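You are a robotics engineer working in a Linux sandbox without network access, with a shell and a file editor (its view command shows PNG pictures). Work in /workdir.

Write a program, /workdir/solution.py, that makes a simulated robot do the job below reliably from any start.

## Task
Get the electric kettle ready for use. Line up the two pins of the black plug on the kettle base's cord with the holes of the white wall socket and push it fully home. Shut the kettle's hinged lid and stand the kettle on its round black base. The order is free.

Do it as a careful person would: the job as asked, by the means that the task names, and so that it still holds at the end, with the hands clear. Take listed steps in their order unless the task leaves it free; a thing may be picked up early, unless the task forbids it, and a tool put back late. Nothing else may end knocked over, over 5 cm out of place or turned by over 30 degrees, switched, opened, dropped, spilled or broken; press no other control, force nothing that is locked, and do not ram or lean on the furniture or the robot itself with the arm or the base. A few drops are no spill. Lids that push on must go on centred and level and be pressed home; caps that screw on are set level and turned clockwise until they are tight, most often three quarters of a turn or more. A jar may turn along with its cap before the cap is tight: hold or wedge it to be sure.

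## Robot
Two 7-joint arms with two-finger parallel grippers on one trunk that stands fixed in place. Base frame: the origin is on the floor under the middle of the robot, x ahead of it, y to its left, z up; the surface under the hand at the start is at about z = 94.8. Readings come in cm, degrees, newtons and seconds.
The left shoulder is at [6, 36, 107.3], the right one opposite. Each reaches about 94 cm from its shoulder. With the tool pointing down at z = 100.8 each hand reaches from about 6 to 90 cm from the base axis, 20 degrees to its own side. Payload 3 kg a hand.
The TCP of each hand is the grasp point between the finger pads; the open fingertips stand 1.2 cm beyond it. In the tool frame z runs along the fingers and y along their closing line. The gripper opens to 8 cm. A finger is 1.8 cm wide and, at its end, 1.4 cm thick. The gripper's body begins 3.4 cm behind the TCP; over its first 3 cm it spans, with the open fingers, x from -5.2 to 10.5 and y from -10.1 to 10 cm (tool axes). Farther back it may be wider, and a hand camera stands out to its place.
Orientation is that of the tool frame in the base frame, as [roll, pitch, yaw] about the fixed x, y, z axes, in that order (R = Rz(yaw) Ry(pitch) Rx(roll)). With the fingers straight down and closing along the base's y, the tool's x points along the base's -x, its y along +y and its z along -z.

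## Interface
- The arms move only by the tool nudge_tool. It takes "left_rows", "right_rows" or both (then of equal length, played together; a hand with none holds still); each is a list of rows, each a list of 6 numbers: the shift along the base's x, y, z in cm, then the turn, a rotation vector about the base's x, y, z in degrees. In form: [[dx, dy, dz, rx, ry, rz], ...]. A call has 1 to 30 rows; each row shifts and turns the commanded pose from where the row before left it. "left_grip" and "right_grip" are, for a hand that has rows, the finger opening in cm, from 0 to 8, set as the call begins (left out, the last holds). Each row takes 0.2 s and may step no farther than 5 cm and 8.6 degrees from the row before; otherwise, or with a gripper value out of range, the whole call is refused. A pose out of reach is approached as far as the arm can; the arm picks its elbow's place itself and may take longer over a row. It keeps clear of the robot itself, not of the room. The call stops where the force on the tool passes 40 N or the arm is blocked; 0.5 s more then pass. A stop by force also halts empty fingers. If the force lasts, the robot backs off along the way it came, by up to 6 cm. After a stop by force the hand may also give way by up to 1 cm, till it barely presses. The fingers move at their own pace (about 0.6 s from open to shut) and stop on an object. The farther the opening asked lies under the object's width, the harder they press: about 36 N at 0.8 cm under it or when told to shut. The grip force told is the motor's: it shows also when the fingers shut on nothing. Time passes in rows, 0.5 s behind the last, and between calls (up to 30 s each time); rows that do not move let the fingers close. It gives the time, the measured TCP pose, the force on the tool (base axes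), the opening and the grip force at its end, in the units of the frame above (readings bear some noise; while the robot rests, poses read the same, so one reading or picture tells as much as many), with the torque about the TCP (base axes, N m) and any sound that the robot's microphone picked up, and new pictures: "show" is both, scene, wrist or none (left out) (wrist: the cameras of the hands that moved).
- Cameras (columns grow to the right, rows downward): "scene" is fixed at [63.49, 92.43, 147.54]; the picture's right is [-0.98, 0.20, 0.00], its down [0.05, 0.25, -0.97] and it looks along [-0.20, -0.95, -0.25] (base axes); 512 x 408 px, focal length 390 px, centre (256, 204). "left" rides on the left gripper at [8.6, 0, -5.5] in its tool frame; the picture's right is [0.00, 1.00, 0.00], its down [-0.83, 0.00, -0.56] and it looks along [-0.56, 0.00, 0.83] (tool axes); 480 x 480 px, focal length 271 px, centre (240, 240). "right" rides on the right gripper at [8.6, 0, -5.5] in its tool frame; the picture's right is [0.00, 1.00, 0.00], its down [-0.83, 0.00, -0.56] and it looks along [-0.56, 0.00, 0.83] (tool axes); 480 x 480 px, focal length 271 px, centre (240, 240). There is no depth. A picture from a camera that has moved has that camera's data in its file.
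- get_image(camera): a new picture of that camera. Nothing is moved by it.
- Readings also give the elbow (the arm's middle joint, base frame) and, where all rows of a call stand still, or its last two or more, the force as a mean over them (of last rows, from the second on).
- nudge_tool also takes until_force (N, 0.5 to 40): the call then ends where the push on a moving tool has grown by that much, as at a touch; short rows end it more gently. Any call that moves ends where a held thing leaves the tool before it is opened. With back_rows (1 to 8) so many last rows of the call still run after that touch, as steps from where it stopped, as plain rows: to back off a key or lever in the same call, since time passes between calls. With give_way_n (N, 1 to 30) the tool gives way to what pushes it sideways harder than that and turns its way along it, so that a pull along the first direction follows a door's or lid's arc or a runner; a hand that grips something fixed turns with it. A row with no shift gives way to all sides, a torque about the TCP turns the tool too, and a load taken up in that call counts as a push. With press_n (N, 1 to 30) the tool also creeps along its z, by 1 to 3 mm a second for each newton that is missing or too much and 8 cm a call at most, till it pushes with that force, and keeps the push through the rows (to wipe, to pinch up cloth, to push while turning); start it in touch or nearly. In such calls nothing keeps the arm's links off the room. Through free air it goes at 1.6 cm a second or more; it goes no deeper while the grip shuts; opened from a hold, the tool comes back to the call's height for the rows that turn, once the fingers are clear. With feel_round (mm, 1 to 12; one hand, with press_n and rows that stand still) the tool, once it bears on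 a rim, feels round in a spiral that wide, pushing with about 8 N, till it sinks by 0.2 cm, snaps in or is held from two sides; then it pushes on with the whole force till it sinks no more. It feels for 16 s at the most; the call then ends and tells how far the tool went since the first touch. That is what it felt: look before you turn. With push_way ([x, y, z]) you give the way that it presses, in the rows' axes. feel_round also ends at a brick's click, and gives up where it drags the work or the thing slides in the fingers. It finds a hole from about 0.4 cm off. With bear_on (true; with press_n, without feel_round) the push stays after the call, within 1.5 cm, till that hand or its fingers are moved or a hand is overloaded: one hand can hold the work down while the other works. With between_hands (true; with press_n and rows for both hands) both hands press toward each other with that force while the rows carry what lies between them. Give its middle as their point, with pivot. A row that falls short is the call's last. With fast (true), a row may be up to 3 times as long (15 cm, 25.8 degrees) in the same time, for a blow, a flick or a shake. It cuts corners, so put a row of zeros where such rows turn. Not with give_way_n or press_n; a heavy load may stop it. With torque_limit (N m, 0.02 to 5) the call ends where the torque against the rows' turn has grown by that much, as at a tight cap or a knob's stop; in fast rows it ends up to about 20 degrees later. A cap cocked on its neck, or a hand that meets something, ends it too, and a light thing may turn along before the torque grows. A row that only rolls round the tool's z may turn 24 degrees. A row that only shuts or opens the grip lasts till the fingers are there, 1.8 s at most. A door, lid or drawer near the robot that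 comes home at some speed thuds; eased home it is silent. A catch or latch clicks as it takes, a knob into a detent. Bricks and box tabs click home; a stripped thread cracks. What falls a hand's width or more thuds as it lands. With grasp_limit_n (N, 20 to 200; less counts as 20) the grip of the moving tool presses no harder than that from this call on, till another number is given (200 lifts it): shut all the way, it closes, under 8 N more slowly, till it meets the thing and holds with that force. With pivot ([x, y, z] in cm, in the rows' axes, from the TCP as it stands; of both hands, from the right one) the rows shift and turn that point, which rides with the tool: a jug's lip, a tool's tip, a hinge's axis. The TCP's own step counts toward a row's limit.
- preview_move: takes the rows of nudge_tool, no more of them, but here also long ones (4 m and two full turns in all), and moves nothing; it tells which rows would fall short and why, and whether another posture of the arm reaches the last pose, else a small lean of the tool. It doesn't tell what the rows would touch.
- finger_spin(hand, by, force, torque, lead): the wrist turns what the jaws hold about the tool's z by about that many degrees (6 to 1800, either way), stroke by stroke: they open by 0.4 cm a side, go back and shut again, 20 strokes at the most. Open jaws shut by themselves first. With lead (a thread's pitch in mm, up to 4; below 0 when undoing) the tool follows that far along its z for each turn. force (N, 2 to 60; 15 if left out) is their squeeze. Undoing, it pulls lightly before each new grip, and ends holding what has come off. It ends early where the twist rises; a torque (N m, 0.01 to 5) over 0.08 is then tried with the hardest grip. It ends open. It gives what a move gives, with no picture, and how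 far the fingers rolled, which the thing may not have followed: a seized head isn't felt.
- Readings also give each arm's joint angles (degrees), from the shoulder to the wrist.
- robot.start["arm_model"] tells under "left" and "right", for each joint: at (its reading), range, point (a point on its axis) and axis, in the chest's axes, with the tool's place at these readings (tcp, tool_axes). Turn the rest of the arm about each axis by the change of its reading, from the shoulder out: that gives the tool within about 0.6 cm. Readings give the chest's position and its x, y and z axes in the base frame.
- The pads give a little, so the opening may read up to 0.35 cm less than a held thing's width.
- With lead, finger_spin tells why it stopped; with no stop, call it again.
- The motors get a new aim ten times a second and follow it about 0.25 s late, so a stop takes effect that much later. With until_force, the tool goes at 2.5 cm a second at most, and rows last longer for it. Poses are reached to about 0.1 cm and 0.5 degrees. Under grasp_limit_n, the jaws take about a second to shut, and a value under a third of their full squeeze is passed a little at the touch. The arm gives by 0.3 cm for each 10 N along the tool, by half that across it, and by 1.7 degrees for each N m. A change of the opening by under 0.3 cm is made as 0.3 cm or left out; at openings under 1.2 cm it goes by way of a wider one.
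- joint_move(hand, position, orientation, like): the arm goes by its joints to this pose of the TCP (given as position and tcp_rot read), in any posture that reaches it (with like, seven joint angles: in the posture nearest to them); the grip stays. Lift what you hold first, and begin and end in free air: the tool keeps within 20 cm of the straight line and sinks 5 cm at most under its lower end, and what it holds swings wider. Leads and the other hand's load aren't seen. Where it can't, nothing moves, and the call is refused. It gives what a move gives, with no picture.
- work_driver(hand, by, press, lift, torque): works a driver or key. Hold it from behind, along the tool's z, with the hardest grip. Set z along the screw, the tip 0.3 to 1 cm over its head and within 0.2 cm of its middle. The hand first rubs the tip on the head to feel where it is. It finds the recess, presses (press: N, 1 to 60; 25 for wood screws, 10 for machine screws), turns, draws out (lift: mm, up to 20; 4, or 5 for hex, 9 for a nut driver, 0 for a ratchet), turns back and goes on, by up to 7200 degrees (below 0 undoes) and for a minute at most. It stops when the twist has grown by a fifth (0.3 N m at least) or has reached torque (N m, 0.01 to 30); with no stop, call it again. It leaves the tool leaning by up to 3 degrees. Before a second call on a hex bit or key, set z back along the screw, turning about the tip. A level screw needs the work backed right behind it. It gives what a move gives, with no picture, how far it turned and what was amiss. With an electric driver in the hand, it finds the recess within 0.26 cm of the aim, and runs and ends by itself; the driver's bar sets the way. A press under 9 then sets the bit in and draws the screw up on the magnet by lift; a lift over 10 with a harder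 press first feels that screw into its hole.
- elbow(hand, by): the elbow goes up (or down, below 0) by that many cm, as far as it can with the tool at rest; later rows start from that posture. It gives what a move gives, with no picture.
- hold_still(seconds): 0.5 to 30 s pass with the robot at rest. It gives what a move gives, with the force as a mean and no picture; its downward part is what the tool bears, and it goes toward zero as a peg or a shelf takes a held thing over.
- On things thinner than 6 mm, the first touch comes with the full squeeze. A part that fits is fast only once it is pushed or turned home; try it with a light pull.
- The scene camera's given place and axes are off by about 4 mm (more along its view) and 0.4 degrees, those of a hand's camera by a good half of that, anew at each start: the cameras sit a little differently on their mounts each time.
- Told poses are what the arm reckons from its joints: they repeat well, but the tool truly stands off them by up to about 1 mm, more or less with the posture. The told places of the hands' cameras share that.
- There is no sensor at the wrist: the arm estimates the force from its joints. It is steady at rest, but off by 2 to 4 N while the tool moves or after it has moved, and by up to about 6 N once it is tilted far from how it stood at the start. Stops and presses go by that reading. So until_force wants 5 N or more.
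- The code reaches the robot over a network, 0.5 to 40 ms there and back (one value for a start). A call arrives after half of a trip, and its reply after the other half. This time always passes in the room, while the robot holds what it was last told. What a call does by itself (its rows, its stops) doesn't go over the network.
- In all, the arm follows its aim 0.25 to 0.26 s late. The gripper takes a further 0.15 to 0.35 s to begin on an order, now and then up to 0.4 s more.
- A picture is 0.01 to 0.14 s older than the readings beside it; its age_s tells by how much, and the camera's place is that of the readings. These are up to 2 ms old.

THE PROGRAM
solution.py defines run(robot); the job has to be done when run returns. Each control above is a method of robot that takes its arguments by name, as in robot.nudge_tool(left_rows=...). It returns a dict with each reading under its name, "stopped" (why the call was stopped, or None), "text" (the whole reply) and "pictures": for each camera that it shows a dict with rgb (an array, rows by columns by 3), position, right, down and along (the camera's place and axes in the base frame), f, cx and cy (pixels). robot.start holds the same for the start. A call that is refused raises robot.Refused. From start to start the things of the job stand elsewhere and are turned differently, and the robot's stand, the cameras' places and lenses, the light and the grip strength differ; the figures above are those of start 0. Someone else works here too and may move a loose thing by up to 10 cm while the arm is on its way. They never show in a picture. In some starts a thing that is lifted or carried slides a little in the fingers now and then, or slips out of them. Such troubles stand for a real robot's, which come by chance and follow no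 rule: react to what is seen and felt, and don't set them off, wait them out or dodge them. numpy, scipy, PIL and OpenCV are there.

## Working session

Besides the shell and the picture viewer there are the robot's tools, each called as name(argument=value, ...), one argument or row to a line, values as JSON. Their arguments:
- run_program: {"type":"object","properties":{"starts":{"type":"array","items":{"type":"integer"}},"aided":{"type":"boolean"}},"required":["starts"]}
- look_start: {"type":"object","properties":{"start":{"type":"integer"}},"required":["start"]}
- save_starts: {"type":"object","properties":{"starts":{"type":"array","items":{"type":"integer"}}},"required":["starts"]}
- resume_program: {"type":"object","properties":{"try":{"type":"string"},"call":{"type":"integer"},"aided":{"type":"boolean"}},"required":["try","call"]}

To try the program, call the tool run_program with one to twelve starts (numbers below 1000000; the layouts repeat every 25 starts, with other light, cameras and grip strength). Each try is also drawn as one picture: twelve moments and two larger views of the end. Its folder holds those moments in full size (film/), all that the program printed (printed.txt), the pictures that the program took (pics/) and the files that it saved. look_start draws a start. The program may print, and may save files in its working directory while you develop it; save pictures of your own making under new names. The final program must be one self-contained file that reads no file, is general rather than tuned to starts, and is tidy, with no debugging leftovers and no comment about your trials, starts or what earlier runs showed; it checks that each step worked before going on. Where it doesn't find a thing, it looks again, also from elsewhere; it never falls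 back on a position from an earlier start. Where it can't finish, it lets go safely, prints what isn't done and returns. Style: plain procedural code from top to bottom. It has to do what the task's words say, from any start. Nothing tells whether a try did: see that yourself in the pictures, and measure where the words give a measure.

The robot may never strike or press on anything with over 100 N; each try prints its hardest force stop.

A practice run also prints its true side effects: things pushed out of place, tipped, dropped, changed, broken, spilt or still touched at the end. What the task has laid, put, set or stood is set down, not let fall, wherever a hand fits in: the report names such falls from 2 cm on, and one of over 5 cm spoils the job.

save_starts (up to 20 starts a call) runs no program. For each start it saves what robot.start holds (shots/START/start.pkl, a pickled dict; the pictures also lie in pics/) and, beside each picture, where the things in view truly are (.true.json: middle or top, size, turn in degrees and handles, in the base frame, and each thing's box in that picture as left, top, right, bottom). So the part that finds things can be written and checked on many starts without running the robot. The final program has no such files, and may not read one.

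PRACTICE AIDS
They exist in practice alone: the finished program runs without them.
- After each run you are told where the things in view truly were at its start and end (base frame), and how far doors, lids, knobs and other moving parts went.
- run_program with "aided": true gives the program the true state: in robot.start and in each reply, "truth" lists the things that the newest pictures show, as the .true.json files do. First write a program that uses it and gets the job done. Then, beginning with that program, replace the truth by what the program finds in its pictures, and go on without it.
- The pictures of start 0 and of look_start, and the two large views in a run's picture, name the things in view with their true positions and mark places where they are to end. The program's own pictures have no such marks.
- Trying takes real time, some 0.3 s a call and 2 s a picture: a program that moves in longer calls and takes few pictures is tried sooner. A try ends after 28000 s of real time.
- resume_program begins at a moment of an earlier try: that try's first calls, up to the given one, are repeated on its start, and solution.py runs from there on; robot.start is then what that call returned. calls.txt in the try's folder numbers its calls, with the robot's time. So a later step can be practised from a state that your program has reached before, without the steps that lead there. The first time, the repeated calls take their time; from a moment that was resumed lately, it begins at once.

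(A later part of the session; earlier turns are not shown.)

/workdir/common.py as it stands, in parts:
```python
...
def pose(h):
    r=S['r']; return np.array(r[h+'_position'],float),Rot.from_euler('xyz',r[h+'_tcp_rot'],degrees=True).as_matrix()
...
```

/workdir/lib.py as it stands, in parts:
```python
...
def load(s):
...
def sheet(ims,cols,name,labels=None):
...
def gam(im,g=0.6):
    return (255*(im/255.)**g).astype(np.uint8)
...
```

```bash
cd /workdir; cat > sm.sh <<'E'
for d in $(ls -d runs/* | tail -$1); do echo "== $d: $(grep '^##' $d/log.txt | grep -v 'views' | cut -c4-${2:-150} | tr '\n' '|')"; done
E
ls runs/* -d | tail -4; ls $(ls runs/* -d | tail -1); bash sm.sh 4
```

```text
runs/009_start1
runs/009_start13
runs/009_start2
runs/009_start24
calls.txt
film
film.png
log.txt
pics
printed.txt
shots.pkl
solution.py
== runs/009_start1: 38 lean 8 turn -27.0|71 pushed snap [-25.6  -3.8  -0.1]|137 TROUBLE stand_kettle the kettle has been moved|206 seat [-0.51 -0.1  -0.1 ] 0 3|
== runs/009_start13: 38 lean 8 turn 150.0|72 pushed snap [ 0.  -1.4 -1.9]|138 seat [-0.2  -0.05 -0.1 ] 0 3|
== runs/009_start2: 41 lean 22 turn 241.0|79 pushed snap [-27.4  -2.4  -0.5]|189 seat [ 0.   -0.05 -0.1 ] 0 3|
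== runs/009_start24: 39 lean 8 turn -71.0|49 TROUBLE plug_in stopped (right hand): the held thing left the tool; the commanded pose is now the measured one|69 lean 8 turn -72.0|78 TROUBLE plug_in stopped (right hand): the held thing left the tool; the commanded pose is now the measured one|117 TROUBLE stand_kettle the handle is not between the fingers|226 seat [-51.57  -0.3   -1.7 ] 0 3|226 the kettle does not sit on its base|
```

```bash
cd /workdir; cat > lg.sh <<'E'
# usage: lg.sh run from to
awk -v a=$2 -v b=$3 '($1=="##"?$2:$1)>=a && ($1=="##"?$2:$1)<=b' runs/$1/log.txt | sed 's/ M \[[^]]*\]//; s/, /,/g; s/take_posture/tp/; s/stand_kettle>//; s/plug_in>//; s/the commanded pose.*//; s/ (right hand)//' | cut -c1-${4:-190}
E
bash lg.sh 009_start24 40 52; bash lg.sh 009_start24 112 121;  grep -n 'stand_kettle>follow\|stand_kettle>glide\|stand_kettle r\|stand_kettle>snap' runs/009_start24/log.txt | sed 's/ M \[[^]]*\]//; s/, /,/g' | cut -c1-170 | head -9; echo; bash lg.sh 009_start1 130 138
```

```text
40 67.6 travel>tp r [64.88,0.45,104.92] [-3,32,36,86,7,67,16] F [1.0,0.7,0.3] w 6.98   plug[68.3,-0.6,96.9]/-19.0/1 ttle[32.1,-4.3,104.6]/119.0/0
41 70.0 travel>tp r [63.18,3.2,104.44] [-3,38,47,81,-12,74,-57] F [1.1,1.2,-0.7] w 6.98   plug[68.3,-0.6,96.9]/-19.0/1 ttle[32.1,-4.3,104.6]/119.0/0
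42 72.4 travel>tp r [64.06,2.06,102.47] [-6,47,57,76,-32,82,-127] F [-0.8,0.1,0.5] w 6.98   plug[68.3,-0.6,96.9]/-19.0/1 ttle[32.1,-4.3,104.6]/119.0/0
43 74.8 travel>tp r [67.1,-0.61,101.71] [-7,55,66,71,-52,91,-198] F [0.5,0.0,-1.2] w 6.98   plug[68.3,-0.6,96.9]/-19.0/1 ttle[32.1,-4.3,104.6]/119.0/0
44 75.7 plug_again>snap r [67.07,-0.56,101.74] [-7,55,66,71,-52,91,-198] F [-0.2,-0.1,-1.7] w 6.98   plug[68.3,-0.6,96.9]/-19.0/1 ttle[32.1,-4.3,104.6]/119.0/0
45 77.5 glide r [67.72,-0.57,100.15] [-7,56,65,70,-52,90,-198] F [1.0,0.4,0.0] w 7.0  stopped in row 6: the force on the tool changed by as much as was asked; the  plug[68.3,-0.6,96.9]/-19.0
46 79.3 plug_in r [67.67,-0.61,100.15] [-7,56,65,70,-52,89,-198] F [1.9,1.4,2.1] w 3.5   plug[67.7,-0.3,96.9]/-18.0/0 ttle[32.1,-4.3,104.6]/119.0/0
47 80.2 snap r [67.67,-0.61,100.15] [-7,56,65,70,-52,89,-198] F [1.9,1.5,2.1] w 3.5   plug[67.7,-0.3,96.9]/-18.0/0 ttle[32.1,-4.3,104.6]/119.0/0
48 81.0 follow>tp r [67.63,-0.59,100.17] [-7,56,65,70,-52,89,-198] F [2.7,0.3,-1.8] w 3.5   plug[67.7,-0.3,97.0]/-18.0/0 ttle[32.1,-4.3,104.6]/119.0/0
49 82.3 follow>tp r [69.49,-3.76,100.71] [-12,53,64,76,-52,84,-187] F [-0.1,-0.4,1.5] w 0.0  stopped: the held thing left the tool; 
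## 49 TROUBLE plug_in stopped: the held thing left the tool; 
50 83.2 snap r [69.49,-3.75,100.71] [-12,53,64,76,-52,84,-187] F [-0.2,-0.5,1.4] w 0.0   plug[70.6,-2.0,96.9]/-17.0/46 ttle[32.1,-4.3,104.6]/119.0/0
51 84.8  r [69.49,-3.74,100.63] [-12,53,64,76,-52,83,-187] F [1.5,-0.7,-0.1] w 7.01   plug[68.1,-0.8,96.7]/-18.0/27 ttle[32.1,-4.3,104.6]/119.0/0
52 86.5 glide r [69.22,-2.71,108.61] [-7,49,65,66,-49,92,-190] F [2.0,0.4,-0.9] w 7.01   plug[68.1,-0.8,96.7]/-18.0/27 ttle[32.1,-4.3,104.6]/119.0/0
112 186.0 turn_kettle>come_to_kettle>travel>tp r [35.5,-18.14,136.15] [92,-37,-32,100,-24,118,-157] F [0.9,0.0,-0.3] w 6.03   plug[68.8,-1.6,96.7]/-19.0/30 ttle[32.1,-4.3,104.6]/119.0/0
113 187.6 turn_kettle>come_to_kettle>travel>tp r [35.29,-11.0,131.2] [120,-49,-42,108,-35,112,-178] F [0.5,-0.8,-1.0] w 6.03   plug[68.8,-1.6,96.7]/-19.0/30 ttle[32.1,-4.3,104.6]/119.0/0
114 189.1 turn_kettle>come_to_kettle>travel>tp r [29.2,0.87,122.77] [149,-61,-52,114,-46,107,-199] F [0.7,0.3,-0.2] w 6.03   plug[68.8,-1.6,96.7]/-19.0/30 ttle[32.1,-4.3,104.6]/119.0/0
115 190.0 turn_kettle>come_to_kettle>kettle_again>snap r [29.22,0.83,122.79] [149,-61,-52,114,-46,107,-199] F [0.7,-0.5,-0.2] w 6.03   plug[68.8,-1.6,96.7]/-19.0/30 ttle[32.1,-4.3,104.6]/119
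116 194.5 turn_kettle>glide r [29.33,0.89,114.08] [146,-67,-58,126,-52,99,-197] F [0.6,-0.3,-0.4] w 6.03  stopped in row 20: the force on the tool changed by as much as was asked; the plug[6
117 196.0 turn_kettle r [29.24,0.81,114.1] [146,-67,-58,126,-52,99,-197] F [1.5,-0.5,-0.4] w 0.0   plug[68.8,-1.6,96.7]/-19.0/30 ttle[30.4,-9.8,104.6]/120.0/0
## 117 TROUBLE stand_kettle the handle is not between the fingers
118 196.9 snap r [29.24,0.81,114.11] [146,-67,-58,126,-52,99,-197] F [1.5,-0.5,-0.4] w 0.0   plug[68.8,-1.6,96.7]/-19.0/30 ttle[30.4,-9.8,104.6]/120.0/0
119 198.5  r [29.24,0.81,114.1] [146,-67,-58,126,-52,99,-197] F [1.4,-0.1,-1.2] w 7.01   plug[68.8,-1.6,96.7]/-19.0/30 ttle[30.4,-9.8,104.6]/121.0/0
120 200.2 glide r [29.27,0.83,122.02] [148,-61,-53,116,-46,106,-199] F [1.1,0.2,0.0] w 7.01   plug[68.8,-1.6,96.7]/-19.0/30 ttle[30.4,-9.8,104.6]/121.0/0
121 201.1 snap r [29.24,0.84,122.07] [148,-61,-53,115,-46,106,-199] F [1.2,1.0,-1.0] w 7.01   plug[68.8,-1.6,96.7]/-19.0/30 ttle[30.4,-9.8,104.6]/121.0/0
203:187 302.9 stand_kettle r [28.49,-4.78,137.5] [110,-27,-25,100,-43,117,-65] F [1.0,-0.3,-0.4] w 6.0   plug[68.8,-1.6,96.7]/-19.0/30 ttle[32.8,-8.0,104.6]/-75.0/0
207:191 311.6 stand_kettle>glide r [34.13,-12.81,111.95] [73,-58,-46,158,4,50,-71] F [0.4,3.2,-0.3] w 6.0   plug[68.8,-1.6,96.7]/-19.0/30 ttle[32.8,-8.0,104.6]/-75.0/0
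208:192 313.1 stand_kettle r [34.12,-12.82,111.94] [73,-58,-46,158,5,50,-71] F [-0.8,2.0,-1.3] w 2.38   plug[68.8,-1.6,96.7]/-19.0/30 ttle[32.8,-8.0,104.6]/-75.0/0
209:193 314.0 stand_kettle>snap r [34.12,-12.82,111.94] [73,-58,-46,158,5,50,-71] F [-0.7,2.0,-1.3] w 2.38   plug[68.8,-1.6,96.7]/-19.0/30 ttle[32.8,-8.0,104.6]/-75.0/0
210:194 315.6 stand_kettle>glide r [34.12,-12.78,114.59] [73,-58,-44,155,5,53,-69] F [4.3,2.3,-0.1] w 2.15   plug[68.8,-1.6,96.7]/-19.0/30 ttle[33.0,-8.8,104.6]/-75.0/0
211:195 316.7 stand_kettle>snap r [34.29,-12.96,115.32] [72,-59,-44,155,5,54,-68] F [-0.2,4.0,-1.3] w 0.0 click stopped in row 2 (right hand): the held thing left the too
212:196 317.6 stand_kettle>follow>take_posture r [34.84,-16.98,114.91] [68,-61,-45,154,4,60,-72] F [1.0,1.7,11.1] w 0.0   plug[68.8,-1.6,96.7]/-19.0/30 ttle[33.3,-10.9,10
213:197 318.5 stand_kettle>follow>take_posture r [35.46,-21.03,114.42] [64,-63,-48,153,2,66,-76] F [0.7,3.3,0.6] w 0.0   plug[68.8,-1.6,96.7]/-19.0/30 ttle[33.0,-8.2,104.
214:198 319.4 stand_kettle>follow>take_posture r [36.13,-25.02,114.37] [61,-65,-51,150,-1,72,-80] F [0.3,3.1,-0.2] w 0.0   plug[68.8,-1.6,96.7]/-19.0/30 ttle[33.0,-8.2,10

130 198.1 find_kettle>look>snap r [30.12,-5.43,132.95] [-12,-34,33,106,36,111,-29] F [0.0,-0.1,-0.3] w 5.99   plug[93.8,-21.5,103.6]/-90.0/90 ttle[31.7,7.4,104.6]/-74.0/0
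131 200.7 find_kettle>look>travel>tp r [32.1,0.61,134.25] [-19,-26,43,97,44,110,24] F [0.1,0.0,0.0] w 5.99   plug[93.8,-21.5,103.6]/-90.0/90 ttle[31.7,7.4,104.6]/-74.0/0
132 202.7 find_kettle>look>travel>tp r [33.5,5.41,137.15] [-24,-17,52,89,51,108,77] F [-0.4,0.1,-1.2] w 5.99   plug[93.8,-21.5,103.6]/-90.0/90 ttle[31.7,7.4,104.6]/-74.0/0
133 203.6 find_kettle>look>snap r [33.5,5.41,137.14] [-24,-17,52,89,51,108,77] F [-0.2,0.0,-0.9] w 5.99   plug[93.8,-21.5,103.6]/-90.0/90 ttle[31.7,7.4,104.6]/-74.0/0
## 133 kettle views 5
134 204.7 stand_kettle r [33.5,5.41,137.14] [-24,-17,52,89,51,108,77] F [-0.4,0.0,-1.0] w 5.99   plug[93.8,-21.5,103.6]/-90.0/90 ttle[31.7,7.4,104.6]/-74.0/0
135 207.6 travel>tp r [34.92,2.19,130.12] [11,-24,21,115,47,84,-5] F [0.5,1.0,0.6] w 5.99   plug[93.8,-21.5,103.6]/-90.0/90 ttle[31.7,7.4,104.6]/-74.0/0
136 210.3 travel>tp r [34.6,-2.78,119.55] [44,-32,-8,141,44,61,-88] F [1.0,0.4,1.6] w 5.99   plug[93.8,-21.5,103.6]/-90.0/90 ttle[39.4,11.8,104.6]/-71.0/0
137 211.2 kettle_again>snap r [34.61,-2.79,119.55] [44,-32,-8,141,44,61,-88] F [1.2,0.7,1.6] w 5.99   plug[93.8,-21.5,103.6]/-90.0/90 ttle[40.0,12.2,104.6]/-71.0/0
## 137 TROUBLE stand_kettle the kettle has been moved
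138 212.1 snap r [34.61,-2.79,119.55] [44,-32,-8,141,44,61,-88] F [1.2,0.5,1.6] w 5.99   plug[93.8,-21.5,103.6]/-90.0/90 ttle[40.0,12.2,104.6]/-71.0/0
```

```bash
cd /workdir; cat >> lib.py <<'E'
def shots(run):
    S=pickle.load(open('runs/'+run+'/shots.pkl','rb'))
    for s in S: s['rgb']=cv2.imdecode(s.pop('png'),1)
    return S
def show(run,ns,cols=3,size=400,g=.7,name='v/a.png'):
    S=[s for s in shots(run) if s['n'] in ns]
    sheet([cv2.resize(gam(s['rgb'],g),(size,size),interpolation=cv2.INTER_AREA) for s in S],cols,name,['%d %s'%(s['n'],s['cam']) for s in S])
E
python3 -c "
from lib import *
show('009_start24',range(36,54),4,360)"
```

```text
(no output)
```

View /workdir/v/a.png

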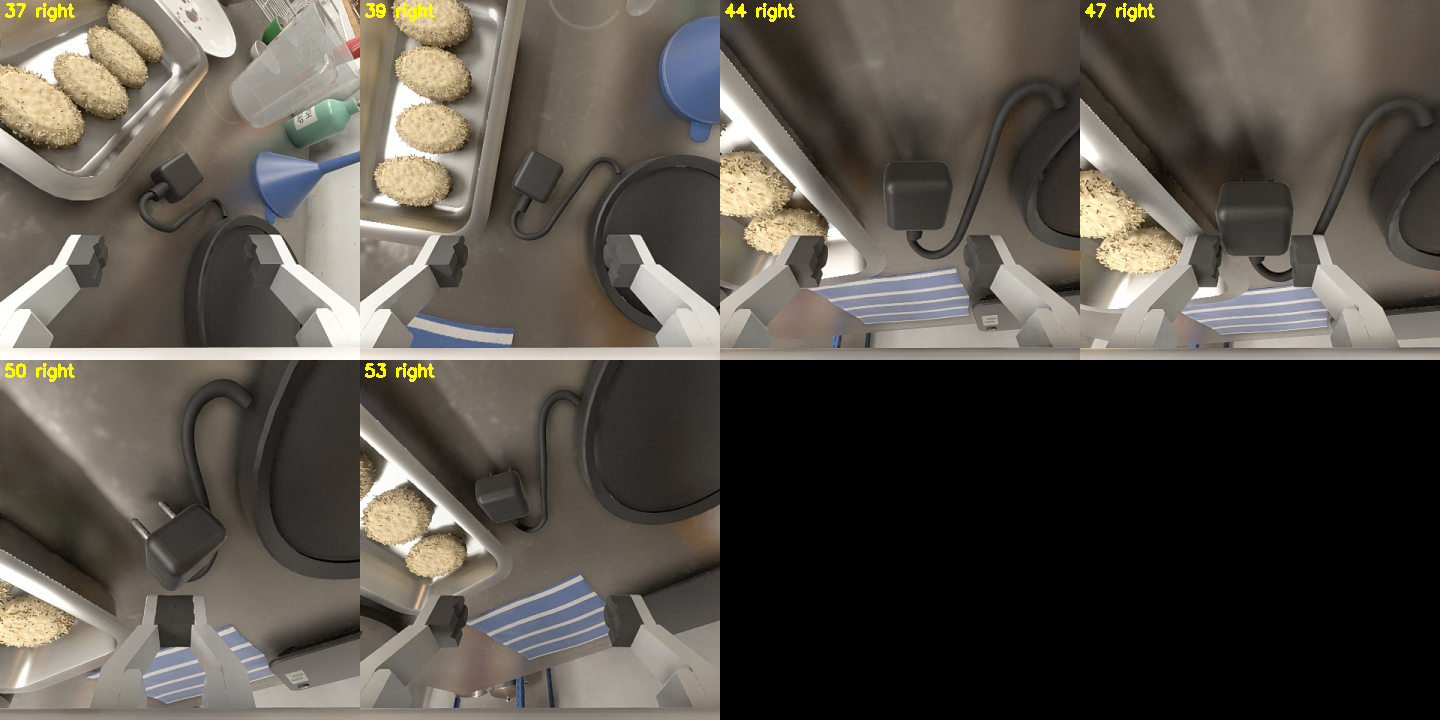

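```bash
cd /workdir && ls && cat src/a_head.py src/b_arm.py
```

```text
common.py
fake.py
kin.py
lg.sh
lib.py
pics
plan0.py
runs
shots
sm.sh
solution.py
src
start0
t1.py
v
"""Get the electric kettle ready: shut its lid, plug in its base, stand it on the base.

Lengths are in cm, angles in degrees, forces in N; places are in the robot's base frame.
A pose is a pair (position, rotation matrix).
"""
import cv2
import numpy as np
from numpy.linalg import norm
from scipy import ndimage
from scipy.optimize import least_squares
from scipy.spatial.distance import cdist
from scipy.spatial.transform import Rotation as Rot

X, Y, Z = np.eye(3)
COUNTER = 94.8
HANDS = ("right", "left")

ARMS = {}
KNOWN = {"reading": None, "kettle": None, "socket": None, "base": None, "sounds": ""}


class Trouble(Exception):
    """A step has not worked."""


# ---------------------------------------------------------------- geometry

def unit(v):
    v = np.asarray(v, float)
    return v / norm(v, axis=-1, keepdims=True)


def spin(axis, degrees):
    """Rotation matrices about one axis, for one angle or many."""
    return Rot.from_rotvec(np.multiply.outer(degrees, axis), degrees=True).as_matrix()


def apply(R, v):
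    return (R @ np.asarray(v)[..., None])[..., 0]


def heading(azimuth, elevation=0.0):
    a, e = np.broadcast_arrays(np.radians(azimuth), np.radians(elevation))
    return np.stack([np.cos(a) * np.cos(e), np.sin(a) * np.cos(e), np.sin(e)], -1)


def azimuth_of(v):
    return np.degrees(np.arctan2(v[1], v[0]))


def wrap(degrees):
    return (degrees + 180) % 360 - 180


def frame(z, x):
    """Axes with this z, and with x as near to the given one as can be."""
    z = unit(z)
    x = unit(x - z * (x @ z))
    return np.stack([x, np.cross(z, x), z], 1)


def turn_between(R0, R1):
    return Rot.from_matrix(R1 @ R0.T).as_rotvec(degrees=True)


def angle_about(axis, a, b):
    """The turn about axis that takes a toward b."""
    return np.degrees(np.arctan2(np.cross(a, b) @ axis, np.sum(a * b, -1) - (a @ axis) * (b @ axis)))


def between(start, end, shift=5.0, turn=15.0):
    """Evenly spaced poses after start, up to and with end."""
    way, twist = end[0] - start[0], turn_between(start[1], end[1])
    count = int(max(norm(way) / shift, norm(twist) / turn)) + 1
    return [(start[0] + k * way, spin(twist, k) @ start[1]) for k in np.arange(1, count + 1) / count]


# ---------------------------------------------------------------- arm model and planning

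def build_arm(start, hand):
    """Joint axes in the base frame, and balls (link, centre, radius) that cover the arm."""
    model = start["arm_model"][hand]
    chest = np.array(start["chest position"])
    point = np.array(model["point"]) + chest
    axis = np.array([unit(a) for a in model["axis"]])
    tcp = np.array(model["tcp"]) + chest
    tool = Rot.from_euler("xyz", start[hand + "_tcp_rot"], degrees=True).as_matrix()
    wrist = point[4]
    fore = axis[4] * np.sign(axis[4] @ (wrist - point[3]))
    balls = [(3, point[0] + k * (point[2] - point[0]), 6.5) for k in (0.4, 0.65, 0.9)]
    balls += [(3, point[3] + k * axis[3], 6.0) for k in (-6, 0, 6)]
    balls += [(4, wrist - k * fore, 6.0) for k in (34, 28, 22)]
    balls += [(5, wrist - k * fore + s * axis[5], r) for k, s, r in
              ((17, 5, 4.5), (12, 8.5, 3.5), (6, 9, 3.5), (0, 8, 5.0), (0, 3.5, 5.2), (0, -1, 5.2))]
    balls += [(6, tcp - k * tool[:, 2], 5.0) for k in (24, 19, 14)]
    balls += [(7, tcp + tool @ [0, k, -6.7], 3.4) for k in (-7.2, -3.6, 0, 3.6, 7.2)]
    balls += [(7, tcp + tool @ [9, 0, -6.5], 2.6), (7, tcp + tool @ [-3.8, 0, -6.5], 2.0)]
    balls += [(7, tcp + tool @ [0, k, -0.5], 1.7) for k in (-4, 0, 4)]
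    link, centre, radius = (np.array(v) for v in zip(*balls))
    return dict(point=point, axis=axis, at=np.array(model["at"]), range=np.array(model["range"]),
                tcp=tcp, tool=tool, link=link, centre=centre, radius=radius)


def forward(arm, q):
    """TCP, tool axes and ball centres for each row of joint angles."""
    q = np.atleast_2d(q)
    R, t = np.tile(np.eye(3), (len(q), 1, 1)), np.zeros((len(q), 3))
    balls = np.zeros((len(q), len(arm["link"]), 3))
    for j in range(7):
        E = spin(arm["axis"][j], q[:, j] - arm["at"][j])
        t = t + apply(R, arm["point"][j] - E @ arm["point"][j])
        R = R @ E
        own = arm["link"] == j + 1
        balls[:, own] = apply(R[:, None], arm["centre"][own]) + t[:, None]
    return R @ arm["tcp"] + t, R @ arm["tool"], balls


def two_turns(first, second, a, b, branch):
    """Angles about two crossed axes with spin(first) spin(second) a = b, and where they exist."""
    rest = np.sum(a * a, -1) - (b @ first) ** 2 - (a @ second) ** 2
    middle = (np.outer(b @ first, first) + np.outer(a @ second, second)
              + np.outer(branch * np.sqrt(np.abs(rest)), np.cross(first, second)))
    return angle_about(first, middle, b), angle_about(second, a, middle), rest >= 0


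def postures(arm, p, R):
    """All joint angles within range that give this tool pose, the last joint in fine steps."""
    point, axis, at = arm["point"], arm["axis"], arm["at"]
    low, high = arm["range"].T
    d7 = np.arange(low[6], high[6], 1.5) - at[6]
    G = R @ arm["tool"].T @ spin(axis[6], -d7)
    flange = p + R @ arm["tool"].T @ (point[6] - arm["tcp"])
    to_shoulder = apply(G.transpose(0, 2, 1), point[0] - flange) + point[6] - point[4]
    upper, fore = point[0] - point[3], point[4] - point[3]
    cos = (upper @ upper + fore @ fore - np.sum(to_shoulder ** 2, 1)) / (2 * norm(upper) * norm(fore))
    bent = angle_about(axis[3], upper, fore)
    d4 = np.sign(bent) * np.degrees(np.arccos(np.clip(cos, -1, 1))) - bent
    seen = spin(axis[3], -d4) @ upper - fore
    found = []
    for wrist_branch in (1, -1):
        d5, d6, real = two_turns(axis[4], axis[5], to_shoulder, seen, wrist_branch)
        A = G @ spin(axis[5], -d6) @ spin(axis[4], -d5) @ spin(axis[3], -d4)
        for shoulder_branch in (1, -1):
            d1, d2, _ = two_turns(axis[0], axis[1], np.tile(axis[2], (len(A), 1)), A @ axis[2], shoulder_branch)
            d3 = angle_about(axis[2], axis[1], spin(axis[1], -d2) @ spin(axis[0], -d1) @ A @ axis[1])
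            q = (np.stack([d1, d2, d3, d4, d5, d6, d7], 1) + at - low) % 360 + low
            found.append(q[real & (np.abs(cos) < 1) & np.all((q > low + 3) & (q < high - 3), 1)])
    return np.concatenate(found)


def joints(hand):
    return np.array(KNOWN["reading"][hand + "_joint angles"])


def clearance(hand, q, at_kettle=False):
    """Least room between the arm and the counter, the wall, the kettle and the rest of the robot."""
    arm = ARMS[hand]
    balls = forward(arm, q)[2]
    near_tool = arm["link"] >= 6
    gap = balls[..., 2] - COUNTER - np.where(near_tool, 0, 3)
    gap[:, -3:] += 3
    if KNOWN["socket"] is not None:
        gap = np.minimum(gap, KNOWN["socket"][0] + 4 * near_tool - balls[..., 0])
    if KNOWN["kettle"] is not None:
        kettle = KNOWN["kettle"]
        for out, radius, height in ((0, 8, 32 if kettle["open"] else 23), (11, 3, 19.5)):
            top = kettle["at"] + out * heading(kettle["yaw"]) + height * Z
            side, up = norm((balls - top)[..., :2], axis=-1) - radius, balls[..., 2] - top[2]
            apart = np.where((side > 0) & (up > 0), np.hypot(side, up), np.maximum(side, up))
            gap = np.minimum(gap, apart + 50 * (at_kettle & (arm["link"] == 7)))
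    other = HANDS[hand == "right"]
    others = np.vstack([forward(ARMS[other], joints(other))[2][0], ARMS[other]["point"][0]])
    apart = cdist(balls.reshape(-1, 3), others) - np.append(ARMS[other]["radius"], 12)
    gap = np.minimum(gap, apart.min(1).reshape(gap.shape) - 2)
    own = np.minimum(norm(balls - arm["point"][0], axis=-1) - 10, balls[..., 0])
    gap = np.minimum(gap, own + 50 * (arm["link"] < 5))
    return (gap - arm["radius"]).min(1)


def strain(hand, q, at_kettle=False):
    """How poor each posture is: near to things, to a joint's limit or to full stretch."""
    low, high = ARMS[hand]["range"].T
    gap = clearance(hand, q, at_kettle)
    return (2 * np.maximum(0, 5 - gap) ** 2 + 2000 * np.maximum(0, -gap)
            + 0.1 * np.sum(np.maximum(0, 14 - np.minimum(q - low, high - q)) ** 2, 1)
            + 0.15 * np.maximum(0, 42 - q[:, 3]) ** 2 + 0.01 * np.maximum(0, np.abs(q[:, 2]) - 60) ** 2)


def plan(hand, poses, from_here=False, at_kettle=False):
    """The cost and the postures of the best way through the poses; the cost is infinite if there is none."""
    before, cost, steps = joints(hand)[None], np.zeros(1), []
    for p, R in poses:
        q = postures(ARMS[hand], p, R)
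        if not len(q):
            return np.inf, None
        change = cdist(q, before, "sqeuclidean")
        total = cost + (change / 100 + np.maximum(0, change - 50 ** 2) if steps or from_here else change / 2000)
        steps.append((q, total.argmin(1)))
        before, cost = q, total.min(1) + strain(hand, q, at_kettle)
    best, path = cost.argmin(), []
    for q, came_from in reversed(steps):
        path.append(q[best])
        best = came_from[best]
    return (cost.min(), path[::-1]) if cost.min() < 1200 else (np.inf, None)


def free_way(hand, goal):
    """Postures that lead through free air to the goal, by a detour if need be."""
    start = joints(hand)
    low, high = ARMS[hand]["range"].T
    spread = np.linspace(0, 50, 500)[:, None] * np.random.default_rng(0).normal(size=(500, 7))
    vias = np.clip((start + goal) / 2 + spread, low + 8, high - 8)
    k = np.linspace(0, 1, 12)[:, None, None]
    ways = np.concatenate([start + k * (vias - start), vias + k * (goal - vias)])
    gap = clearance(hand, ways.reshape(-1, 7)).reshape(ways.shape[:2])
    tcp = forward(ARMS[hand], ways.reshape(-1, 7))[0].reshape(*gap.shape, 3)
    gap = np.minimum(gap, tcp[..., 2] - COUNTER - 6)
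    wanted = np.minimum(4, np.minimum(gap[0] + 0.2 * norm(tcp - tcp[0], axis=-1),
                                      gap[-1] + 0.2 * norm(tcp - tcp[-1], axis=-1)))
    lack = np.maximum(0, wanted - gap - 0.3).max(0)
    best = np.argmin(norm(vias - start, axis=1) + norm(goal - vias, axis=1) + 100 * lack)
    if gap[:, best].min() < min(1, gap[0, 0], gap[-1, 0]) - 0.7:
        raise Trouble("the %s arm has no free way" % hand)
    way = []
    for a, b in ((start, vias[best]), (vias[best], goal)) if best else ((start, goal),):
        way += list(np.linspace(a, b, int(np.max(np.abs(b - a) / [35, 35, 35, 45, 60, 60, 100])) + 2)[1:])
    return way


# ---------------------------------------------------------------- moving

def note(reply):
    KNOWN["reading"] = reply
    KNOWN["sounds"] += str(reply.get("heard") or "")
    return reply


def reading(hand, name):
    return np.array(KNOWN["reading"][hand + "_" + name], float)


def tool_pose(hand):
    return reading(hand, "position"), Rot.from_euler("xyz", reading(hand, "tcp_rot"), degrees=True).as_matrix()


def nudge(robot, hand, rows, grip=None, **options):
    options[hand + "_rows"] = np.asarray(rows, float).tolist()
    if grip is not None:
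        options[hand + "_grip"] = float(grip)
    return note(robot.nudge_tool(**options))


def rest(robot, hand, rows=2, **options):
    return nudge(robot, hand, np.zeros((rows, 6)), **options)


def glide(robot, hand, p, R=None, step=1.5, **options):
    """Move the tool along a straight line; gives why it was stopped, or None."""
    p0, R0 = tool_pose(hand)
    move = np.append(p - p0, np.zeros(3) if R is None else turn_between(R0, R))
    count = int(max(norm(move[:3]) / step, norm(move[3:]) / 5)) + 1
    for done in range(0, count, 30):
        stopped = nudge(robot, hand, [move / count] * min(30, count - done), **options)["stopped"]
        if stopped:
            return stopped
    return None


def take_posture(robot, hand, q):
    p, R, _ = forward(ARMS[hand], q)
    orientation = Rot.from_matrix(R[0]).as_euler("xyz", degrees=True)
    reply = note(robot.joint_move(hand=hand, position=p[0].tolist(), orientation=orientation.tolist(),
                                  like=q.tolist()))
    if reply["stopped"]:
        raise Trouble(reply["stopped"])


def travel(robot, hand, goal):
    for q in free_way(hand, goal):
        take_posture(robot, hand, q)


def follow(robot, hand, poses, at_kettle=False):
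    """Lead the tool from where it is through the poses."""
    path = plan(hand, poses, True, at_kettle)[1]
    if path is None:
        raise Trouble("the %s arm cannot follow the way" % hand)
    for q in path:
        take_posture(robot, hand, q)


def park(robot, hand):
    """Hold the hand high up on its own side."""
    shoulder = ARMS[hand]["point"][0]
    outward = heading(35 * np.sign(shoulder[1]))
    place = shoulder + 42 * outward + 32 * Z
    path = plan(hand, [(place, frame(-Z, -outward))])[1]
    if path and norm(tool_pose(hand)[0] - place) > 2:
        travel(robot, hand, path[0])
```

```bash
cd /workdir && cat src/c_look.py src/d_truth.py src/e_job.py src/z_debug.py
```

```text
# ---------------------------------------------------------------- pictures

CAMERA_PLACE = np.array([8.6, 0, -5.5])
CAMERA_AXES = frame(np.array([-0.561, 0, 0.828]), Y)


def snap(robot, hand):
    """A picture from the hand's camera, once the arm has come to rest."""
    return prepare(rest(robot, hand, show="wrist")["pictures"][hand], hand)


def look(robot, hand, target, distance, directions):
    """Pictures of the target from those directions (azimuth, elevation) that the hand can reach."""
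    views = []
    for azimuth, elevation in directions:
        back = heading(azimuth, elevation)
        options = []
        for roll in range(0, 360, 30):
            R = spin(back, roll) @ frame(-back, heading(azimuth + 90)) @ CAMERA_AXES.T
            p = target + distance * back - R @ CAMERA_PLACE
            if p[2] > COUNTER + 9:
                options.append(plan(hand, [(p, R)]))
        cost, path = min(options, key=lambda option: option[0], default=(np.inf, None))
        if cost < 70 and clearance(hand, path[0])[0] > 3:
            travel(robot, hand, path[0])
            views.append(snap(robot, hand))
    return views


def prepare(p,hand): return p
def T(name,key='centre'): return TRUTH[name+key]
def true_kettle():
    k=T('kettle'); at=np.array(k['centre'])-3.15*heading(k['yaw']); at[2]=k['foot_top_z'][0]
    KNOWN['kettle']=dict(at=at,yaw=k['yaw'],open=T('kettle lid')['now']>10,tilt=k['tilt']); return KNOWN['kettle']
def find_kettle(robot):
    k=true_kettle()
    v=look(robot,'left',k['at']+14*Z,38,[(30,55),(95,50)]); park(robot,'left')
    v+=look(robot,'right',k['at']+14*Z,38,[(-30,55),(-100,50),(-100,85)])
    print('kettle views',len(v))
    return true_kettle()
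def kettle_again(robot,hand):
    snap(robot,hand); return true_kettle()
def survey(robot):
    v=look(robot,'right',np.array([82,-16,COUNTER+3]),40,[(160,42),(185,55),(215,42)])
    KNOWN['socket']=np.array(T('wall socket')['centre'])-1.1*X
    KNOWN['base']=np.array(T('kettle base','top')['top'])
    print('survey views',len(v))
def find_base(robot):
    v=look(robot,'right',np.array(T('kettle base','top')['top']),27,[(165,45),(225,50),(195,75)])
    print('base views',len(v))
    KNOWN['base']=np.array(T('kettle base','top')['top']); return KNOWN['base']
def true_plug():
    t=T('kettle plug'); return np.array(t['centre'])+.95*Z,spin(Z,t['yaw'])
def find_plug(robot):
    v=look(robot,'right',true_plug()[0],19,[(130,50),(185,42),(245,50),(190,88)])
    print('plug views',len(v))
    return true_plug()
def plug_again(robot,plug):
    snap(robot,'right'); return true_plug()
def plug_in_hand(robot,held):
    snap(robot,'right'); t=T('kettle plug'); p,R=tool_pose('right')
    ez=(R@held[1])[:,2]
    return R.T@(np.array(t['centre'])+.95*ez-p),held[1]
def kettle_seated(robot):
    v=look(robot,'right',KNOWN['base']+8*Z,34,[(165,30),(200,55),(235,32)])
    k=true_kettle(); off=k['at']-T('kettle base','top')['top']; print('seat',off,k['tilt'],len(v))
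    return norm(off)<.8 and k['tilt']<2
# ---------------------------------------------------------------- the lid

def cheapest(options, at_kettle=False):
    """Of options (hand, poses, ...), the one that an arm follows best, and its first posture."""
    plans = [plan(option[0], option[1], at_kettle=at_kettle) for option in options]
    best = min(range(len(plans)), key=lambda i: plans[i][0], default=None)
    if best is None or plans[best][1] is None:
        return None, None
    return options[best], plans[best][1][0]


def on_kettle(kettle, out, up):
    """The point that lies so far from the kettle's axis toward its handle, and so far over its foot."""
    return kettle["at"] + out * heading(kettle["yaw"]) + up * Z


def come_to_kettle(robot, options, grip):
    """Bring a hand to the first pose of the best option, and make sure that the kettle is still there."""
    option, posture = cheapest(options, at_kettle=True)
    if option is None:
        raise Trouble("the kettle is out of reach")
    hand, before = option[0], KNOWN["kettle"]
    rest(robot, hand, 1, grip=grip)
    travel(robot, hand, posture)
    now = kettle_again(robot, hand)
    if norm(on_kettle(now, 8, 0) - on_kettle(before, 8, 0)) > 0.8:
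        raise Trouble("the kettle has been moved")
    return option


def shut_lid(robot):
    """Tip the lid over with the fingertips; press on its knob unless the catch is heard."""
    kettle = find_kettle(robot)
    KNOWN["sounds"] = ""
    rolls = [frame(-Z, heading(a)) for a in range(0, 360, 30)]
    if kettle["open"]:
        stroke = [on_kettle(kettle, *spot) for spot in ((11, 37), (11, 30.5), (6.5, 30.5), (0, 29.5), (0, 37))]
        rolls = [frame(-Z, heading(kettle["yaw"] + a)) for a in (0, 90, -90)]
        hand, poses = come_to_kettle(robot, [(h, [(p, R) for p in stroke]) for R in rolls for h in HANDS], 0)
        for p, R in poses[1:-1]:
            if glide(robot, hand, p, R, step=0.5, until_force=12):
                break
        glide(robot, hand, tool_pose(hand)[0] + 7 * Z)
    if "click" not in KNOWN["sounds"]:
        print("no click")


# ---------------------------------------------------------------- the plug

SEATED = frame(-X, -Y)


def plug_grasp(lean):
    """The tool's pose in the plug's frame: pads on its sides, the hand leaning away from the cord."""
    return (0.3 + 0.012 * lean) * Z, spin(X, -lean) @ frame(-Z, Y)


def compose(a, b):
    return a[0] + a[1] @ b[0], a[1] @ b[1]


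def invert(a):
    return -a[1].T @ a[0], a[1].T


def way_to_socket(plug, long_way, pitch):
    """Poses of the plug from the counter to just before the socket."""
    socket = KNOWN["socket"]
    start = plug[0] + [-0.7, 0, 2]
    turn = wrap(-90 - azimuth_of(plug[1][:, 0]))
    turn -= 360 * np.sign(turn) * long_way
    slant = turn_between(spin(Z, -90 - turn), plug[1])
    middle = socket + [-15, 2, -1.5]
    poses = []
    for k in np.linspace(0, 1, max(4, int(abs(turn) / 20), int(norm(middle - start) / 4)) + 2):
        R = spin(Y, -pitch * k) @ spin(Z, turn * k) @ spin(slant, 1 - k) @ spin(Z, -90 - turn)
        poses.append((start + k * (middle - start), R))
    return poses + between(poses[-1], (socket - 6 * X, SEATED), turn=9), turn


def plug_options(plug):
    options = []
    for lean in (0, 4, 8, 12, 16, 22, 30):
        for long_way in (False, True):
            grasp = plug_grasp(lean)
            at_plug = compose(plug, grasp)
            way, turn = way_to_socket(plug, long_way, 25 + lean)
            if -80 < turn < 300:
                poses = [(at_plug[0] + [-1.2, 0, 3.5], at_plug[1]), at_plug]
                poses += [compose(pose, grasp) for pose in way + [(KNOWN["socket"] - 0.8 * X, SEATED)]]
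                options.append(("right", poses, lean, turn))
    return options


def plug_in(robot):
    hand = "right"
    rest(robot, hand, 1, grip=7)
    park(robot, "left")
    survey(robot)
    plug = find_plug(robot)
    option, posture = cheapest(plug_options(plug))
    if option is None:
        raise Trouble("the plug is out of reach")
    _, poses, lean, turn = option
    print("lean", lean, "turn", turn)
    travel(robot, hand, posture)
    if norm(plug_again(robot, plug)[0] - plug[0]) > 0.5:
        raise Trouble("the plug has been moved")
    glide(robot, hand, *poses[1], step=0.5, until_force=10)
    rest(robot, hand, 1, grip=0)
    if abs(reading(hand, "grip_width") - 3.55) > 0.2:
        raise Trouble("the plug is not between the fingers")
    snap(robot, hand)
    follow(robot, hand, poses[2:-1])
    held = invert(plug_grasp(lean))
    for gap in (4.5, 3.5):
        held = plug_in_hand(robot, held)
        glide(robot, hand, *compose((KNOWN["socket"] - gap * X, SEATED), invert(held)), step=0.5)
    snap(robot, hand)
    KNOWN["sounds"] = ""
    glide(robot, hand, tool_pose(hand)[0] + 2 * X, step=0.2, until_force=12)
    for _ in range(14):
        nudge(robot, hand, [[0.15, 0, 0, 0, 0, 0]] * 2 + [[0] * 6] * 2)
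        if "snap" in KNOWN["sounds"] or reading(hand, "force")[0] < -31:
            break
    print("pushed", KNOWN["sounds"], reading(hand, "force"))
    nudge(robot, hand, [[-0.25, 0, 0, 0, 0, 0]] * 2)
    rest(robot, hand, 1, grip=7)
    p, R = tool_pose(hand)
    glide(robot, hand, p - 6 * X + Z)
    snap(robot, hand)


# ---------------------------------------------------------------- the kettle

def handle_grasp(kettle, lean, out, up):
    a = heading(kettle["yaw"])
    return on_kettle(kettle, out, up), frame(-heading(kettle["yaw"], 90 - lean), a - Z)


def kettle_stations(stations, spacing=5.0):
    """Kettle places spaced finely between stations (foot, yaw)."""
    places = [dict(at=stations[0][0], yaw=stations[0][1])]
    for (a, yaw_a), (b, yaw_b) in zip(stations, stations[1:]):
        count = int(max(norm(b - a) / spacing, abs(yaw_b - yaw_a) / 15)) + 1
        places += [dict(at=a + k * (b - a), yaw=yaw_a + k * (yaw_b - yaw_a)) for k in np.arange(1, count + 1) / count]
    return places


def carry_options(kettle):
    base, at = KNOWN["base"], kettle["at"]
    yaw = wrap(kettle["yaw"] + 90) - 90
    lane, high = KNOWN["socket"][1], base[2] + 2.2
    options = []
    for lane_yaw in (-70, -100):
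        stations = [(at, yaw), (at + 2.5 * Z, yaw),
                    (np.array([max(at[0], 34), lane, COUNTER + 2.5]), lane_yaw),
                    (np.array([base[0] - 24, lane, COUNTER + 2.5]), -120),
                    (np.array([base[0] - 18, lane, high]), -135),
                    (np.array([base[0] - 4, lane, high]), -170),
                    (base + 2.2 * Z, -170), (base, -170)]
        poses = [handle_grasp(place, 45, 8.1, 17.1) for place in kettle_stations(stations)]
        options.append(("right", [(poses[0][0] - 8 * poses[0][1][:, 2] + 2 * Z, poses[0][1])] + poses))
    return options


def turn_kettle(robot, kettle):
    """Slide the kettle round on the counter till its handle faces the right arm."""
    at, yaw = kettle["at"], kettle["yaw"]
    spot = np.array([np.clip(at[0], 29, 33), np.clip(at[1], -5, 12), at[2]])
    options = []
    for end in (-75, 285):
        places = kettle_stations([(at, yaw), (spot + 0.2 * Z, yaw), (spot + 0.2 * Z, end)])
        poses = [handle_grasp(place, 0, 9, 18) for place in places]
        options += [(hand, [(poses[0][0] + 10 * Z, poses[0][1])] + poses) for hand in HANDS]
    hand, poses = come_to_kettle(robot, options, 6)
    glide(robot, hand, *poses[1], step=0.5, until_force=10)
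    rest(robot, hand, 1, grip=0)
    if abs(reading(hand, "grip_width") - 2.4) > 0.3:
        raise Trouble("the handle is not between the fingers")
    follow(robot, hand, poses[2:], at_kettle=True)
    glide(robot, hand, tool_pose(hand)[0] - 0.2 * Z)
    rest(robot, hand, 1, grip=6)
    glide(robot, hand, tool_pose(hand)[0] + 10 * Z)
    kettle_again(robot, hand)


def stand_kettle(robot):
    find_base(robot)
    kettle = find_kettle(robot)
    KNOWN["kettle"] = None
    option = cheapest(carry_options(kettle))[0]
    KNOWN["kettle"] = kettle
    if option is None:
        turn_kettle(robot, kettle)
        kettle = find_kettle(robot)
    KNOWN["kettle"] = None
    option, posture = cheapest(carry_options(kettle))
    KNOWN["kettle"] = kettle
    hand, poses = option
    rest(robot, hand, 1, grip=6)
    travel(robot, hand, posture)
    if norm(kettle_again(robot, hand)["at"] - kettle["at"]) > 0.8:
        raise Trouble("the kettle has been moved")
    glide(robot, hand, *poses[1], step=0.5, until_force=10)
    rest(robot, hand, 1, grip=0)
    if abs(reading(hand, "grip_width") - 2.4) > 0.3:
        raise Trouble("the handle is not between the fingers")
    KNOWN["kettle"] = None
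    snap(robot, hand)
    glide(robot, hand, *poses[2], step=0.5)
    snap(robot, hand)
    follow(robot, hand, poses[3:-1])
    snap(robot, hand)
    glide(robot, hand, *poses[-1], step=0.3, until_force=18)
    rest(robot, hand, 1, grip=6)
    p, R = tool_pose(hand)
    glide(robot, hand, p - 9 * R[:, 2])
    kettle_again(robot, hand)
    if not kettle_seated(robot):
        print("the kettle does not sit on its base")


def run(robot):
    note(robot.start)
    for hand in HANDS:
        ARMS[hand] = build_arm(robot.start, hand)
    for step in (shut_lid, plug_in, stand_kettle):
        for _ in range(2):
            try:
                step(robot)
                break
            except (Trouble, robot.Refused) as trouble:
                print("TROUBLE", step.__name__, trouble)
                snap(robot, "right")
                rest(robot, "right", 1, grip=7)
                p, R = tool_pose("right")
                glide(robot, "right", p - 8 * R[:, 2])
                snap(robot, "right")


# ---- development harness (not part of the final program)
import pickle, traceback, inspect
TRUTH = {}
_run = run
class Spy:
    def __init__(s, robot):
        s.r = robot; s.start = robot.start; s.Refused = robot.Refused; s.n = 0; s.shots = []; s.log = open('log.txt', 'w')
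        s.seen(robot.start, 'start', {})
    def seen(s, r, name, kw):
        st = [f.function for f in inspect.stack(0)[2:]]
        st = [f for f in st[:st.index('run')] if f not in ('nudge', 'rest', 'call')][::-1] if 'run' in st else []
        tr = r.get('truth') or []
        for t in tr: TRUTH[t['name'] + ('top' if 'top' in t else 'centre')] = t
        if 'clock' in r: s.last = {k: v for k, v in r.items() if k not in ('pictures', 'text', 'truth')}
        for c, p in (r.get('pictures') or {}).items():
            q = {k: v for k, v in p.items() if k != 'rgb'}
            q.update(png=cv2.imencode('.png', p['rgb'])[1], cam=c, n=s.n, stack=st, truth=dict(TRUTH), fresh=[t['name'] for t in tr], reading=s.last)
            s.shots.append(q)
        h = kw.get('hand') or ('left' if 'left_rows' in kw else 'right')
        if 'clock' in r:
            extra = ' '.join('%s%s/%s/%s' % (t['name'][-4:], t['centre'], t['yaw'], t['tilt']) for t in tr if t['name'] in ('kettle', 'kettle plug'))
            print(s.n, r['clock'], '>'.join(st), h[0], r[h + '_position'], np.round(r[h + '_joint angles']).astype(int).tolist(), 'F', r[h + '_force'], 'M', r[h + '_torque'], 'w', r[h + '_grip_width'], r.get('heard') or '', (r['stopped'] or '')[:90], extra, file=s.log, flush=True)
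    def __getattr__(s, name):
        def call(**kw):
            s.n += 1
            r = getattr(s.r, name)(**kw); s.seen(r, name, kw); return r
        return call
def run(robot):
    np.set_printoptions(precision=2, suppress=True)
    spy = Spy(robot)
    global print
    import builtins
    def print(*a, **k):
        if 'file' not in k: builtins.print('##', spy.n, *a, file=spy.log, flush=True)
        if 'file' in k or LOUD: builtins.print(*a, **k)
    try:
        MAIN(spy)
    except Exception:
        print(traceback.format_exc()); builtins.print('CRASH')
    finally:
        pickle.dump(spy.shots, open('shots.pkl', 'wb'))
MAIN = _run
LOUD = False
```

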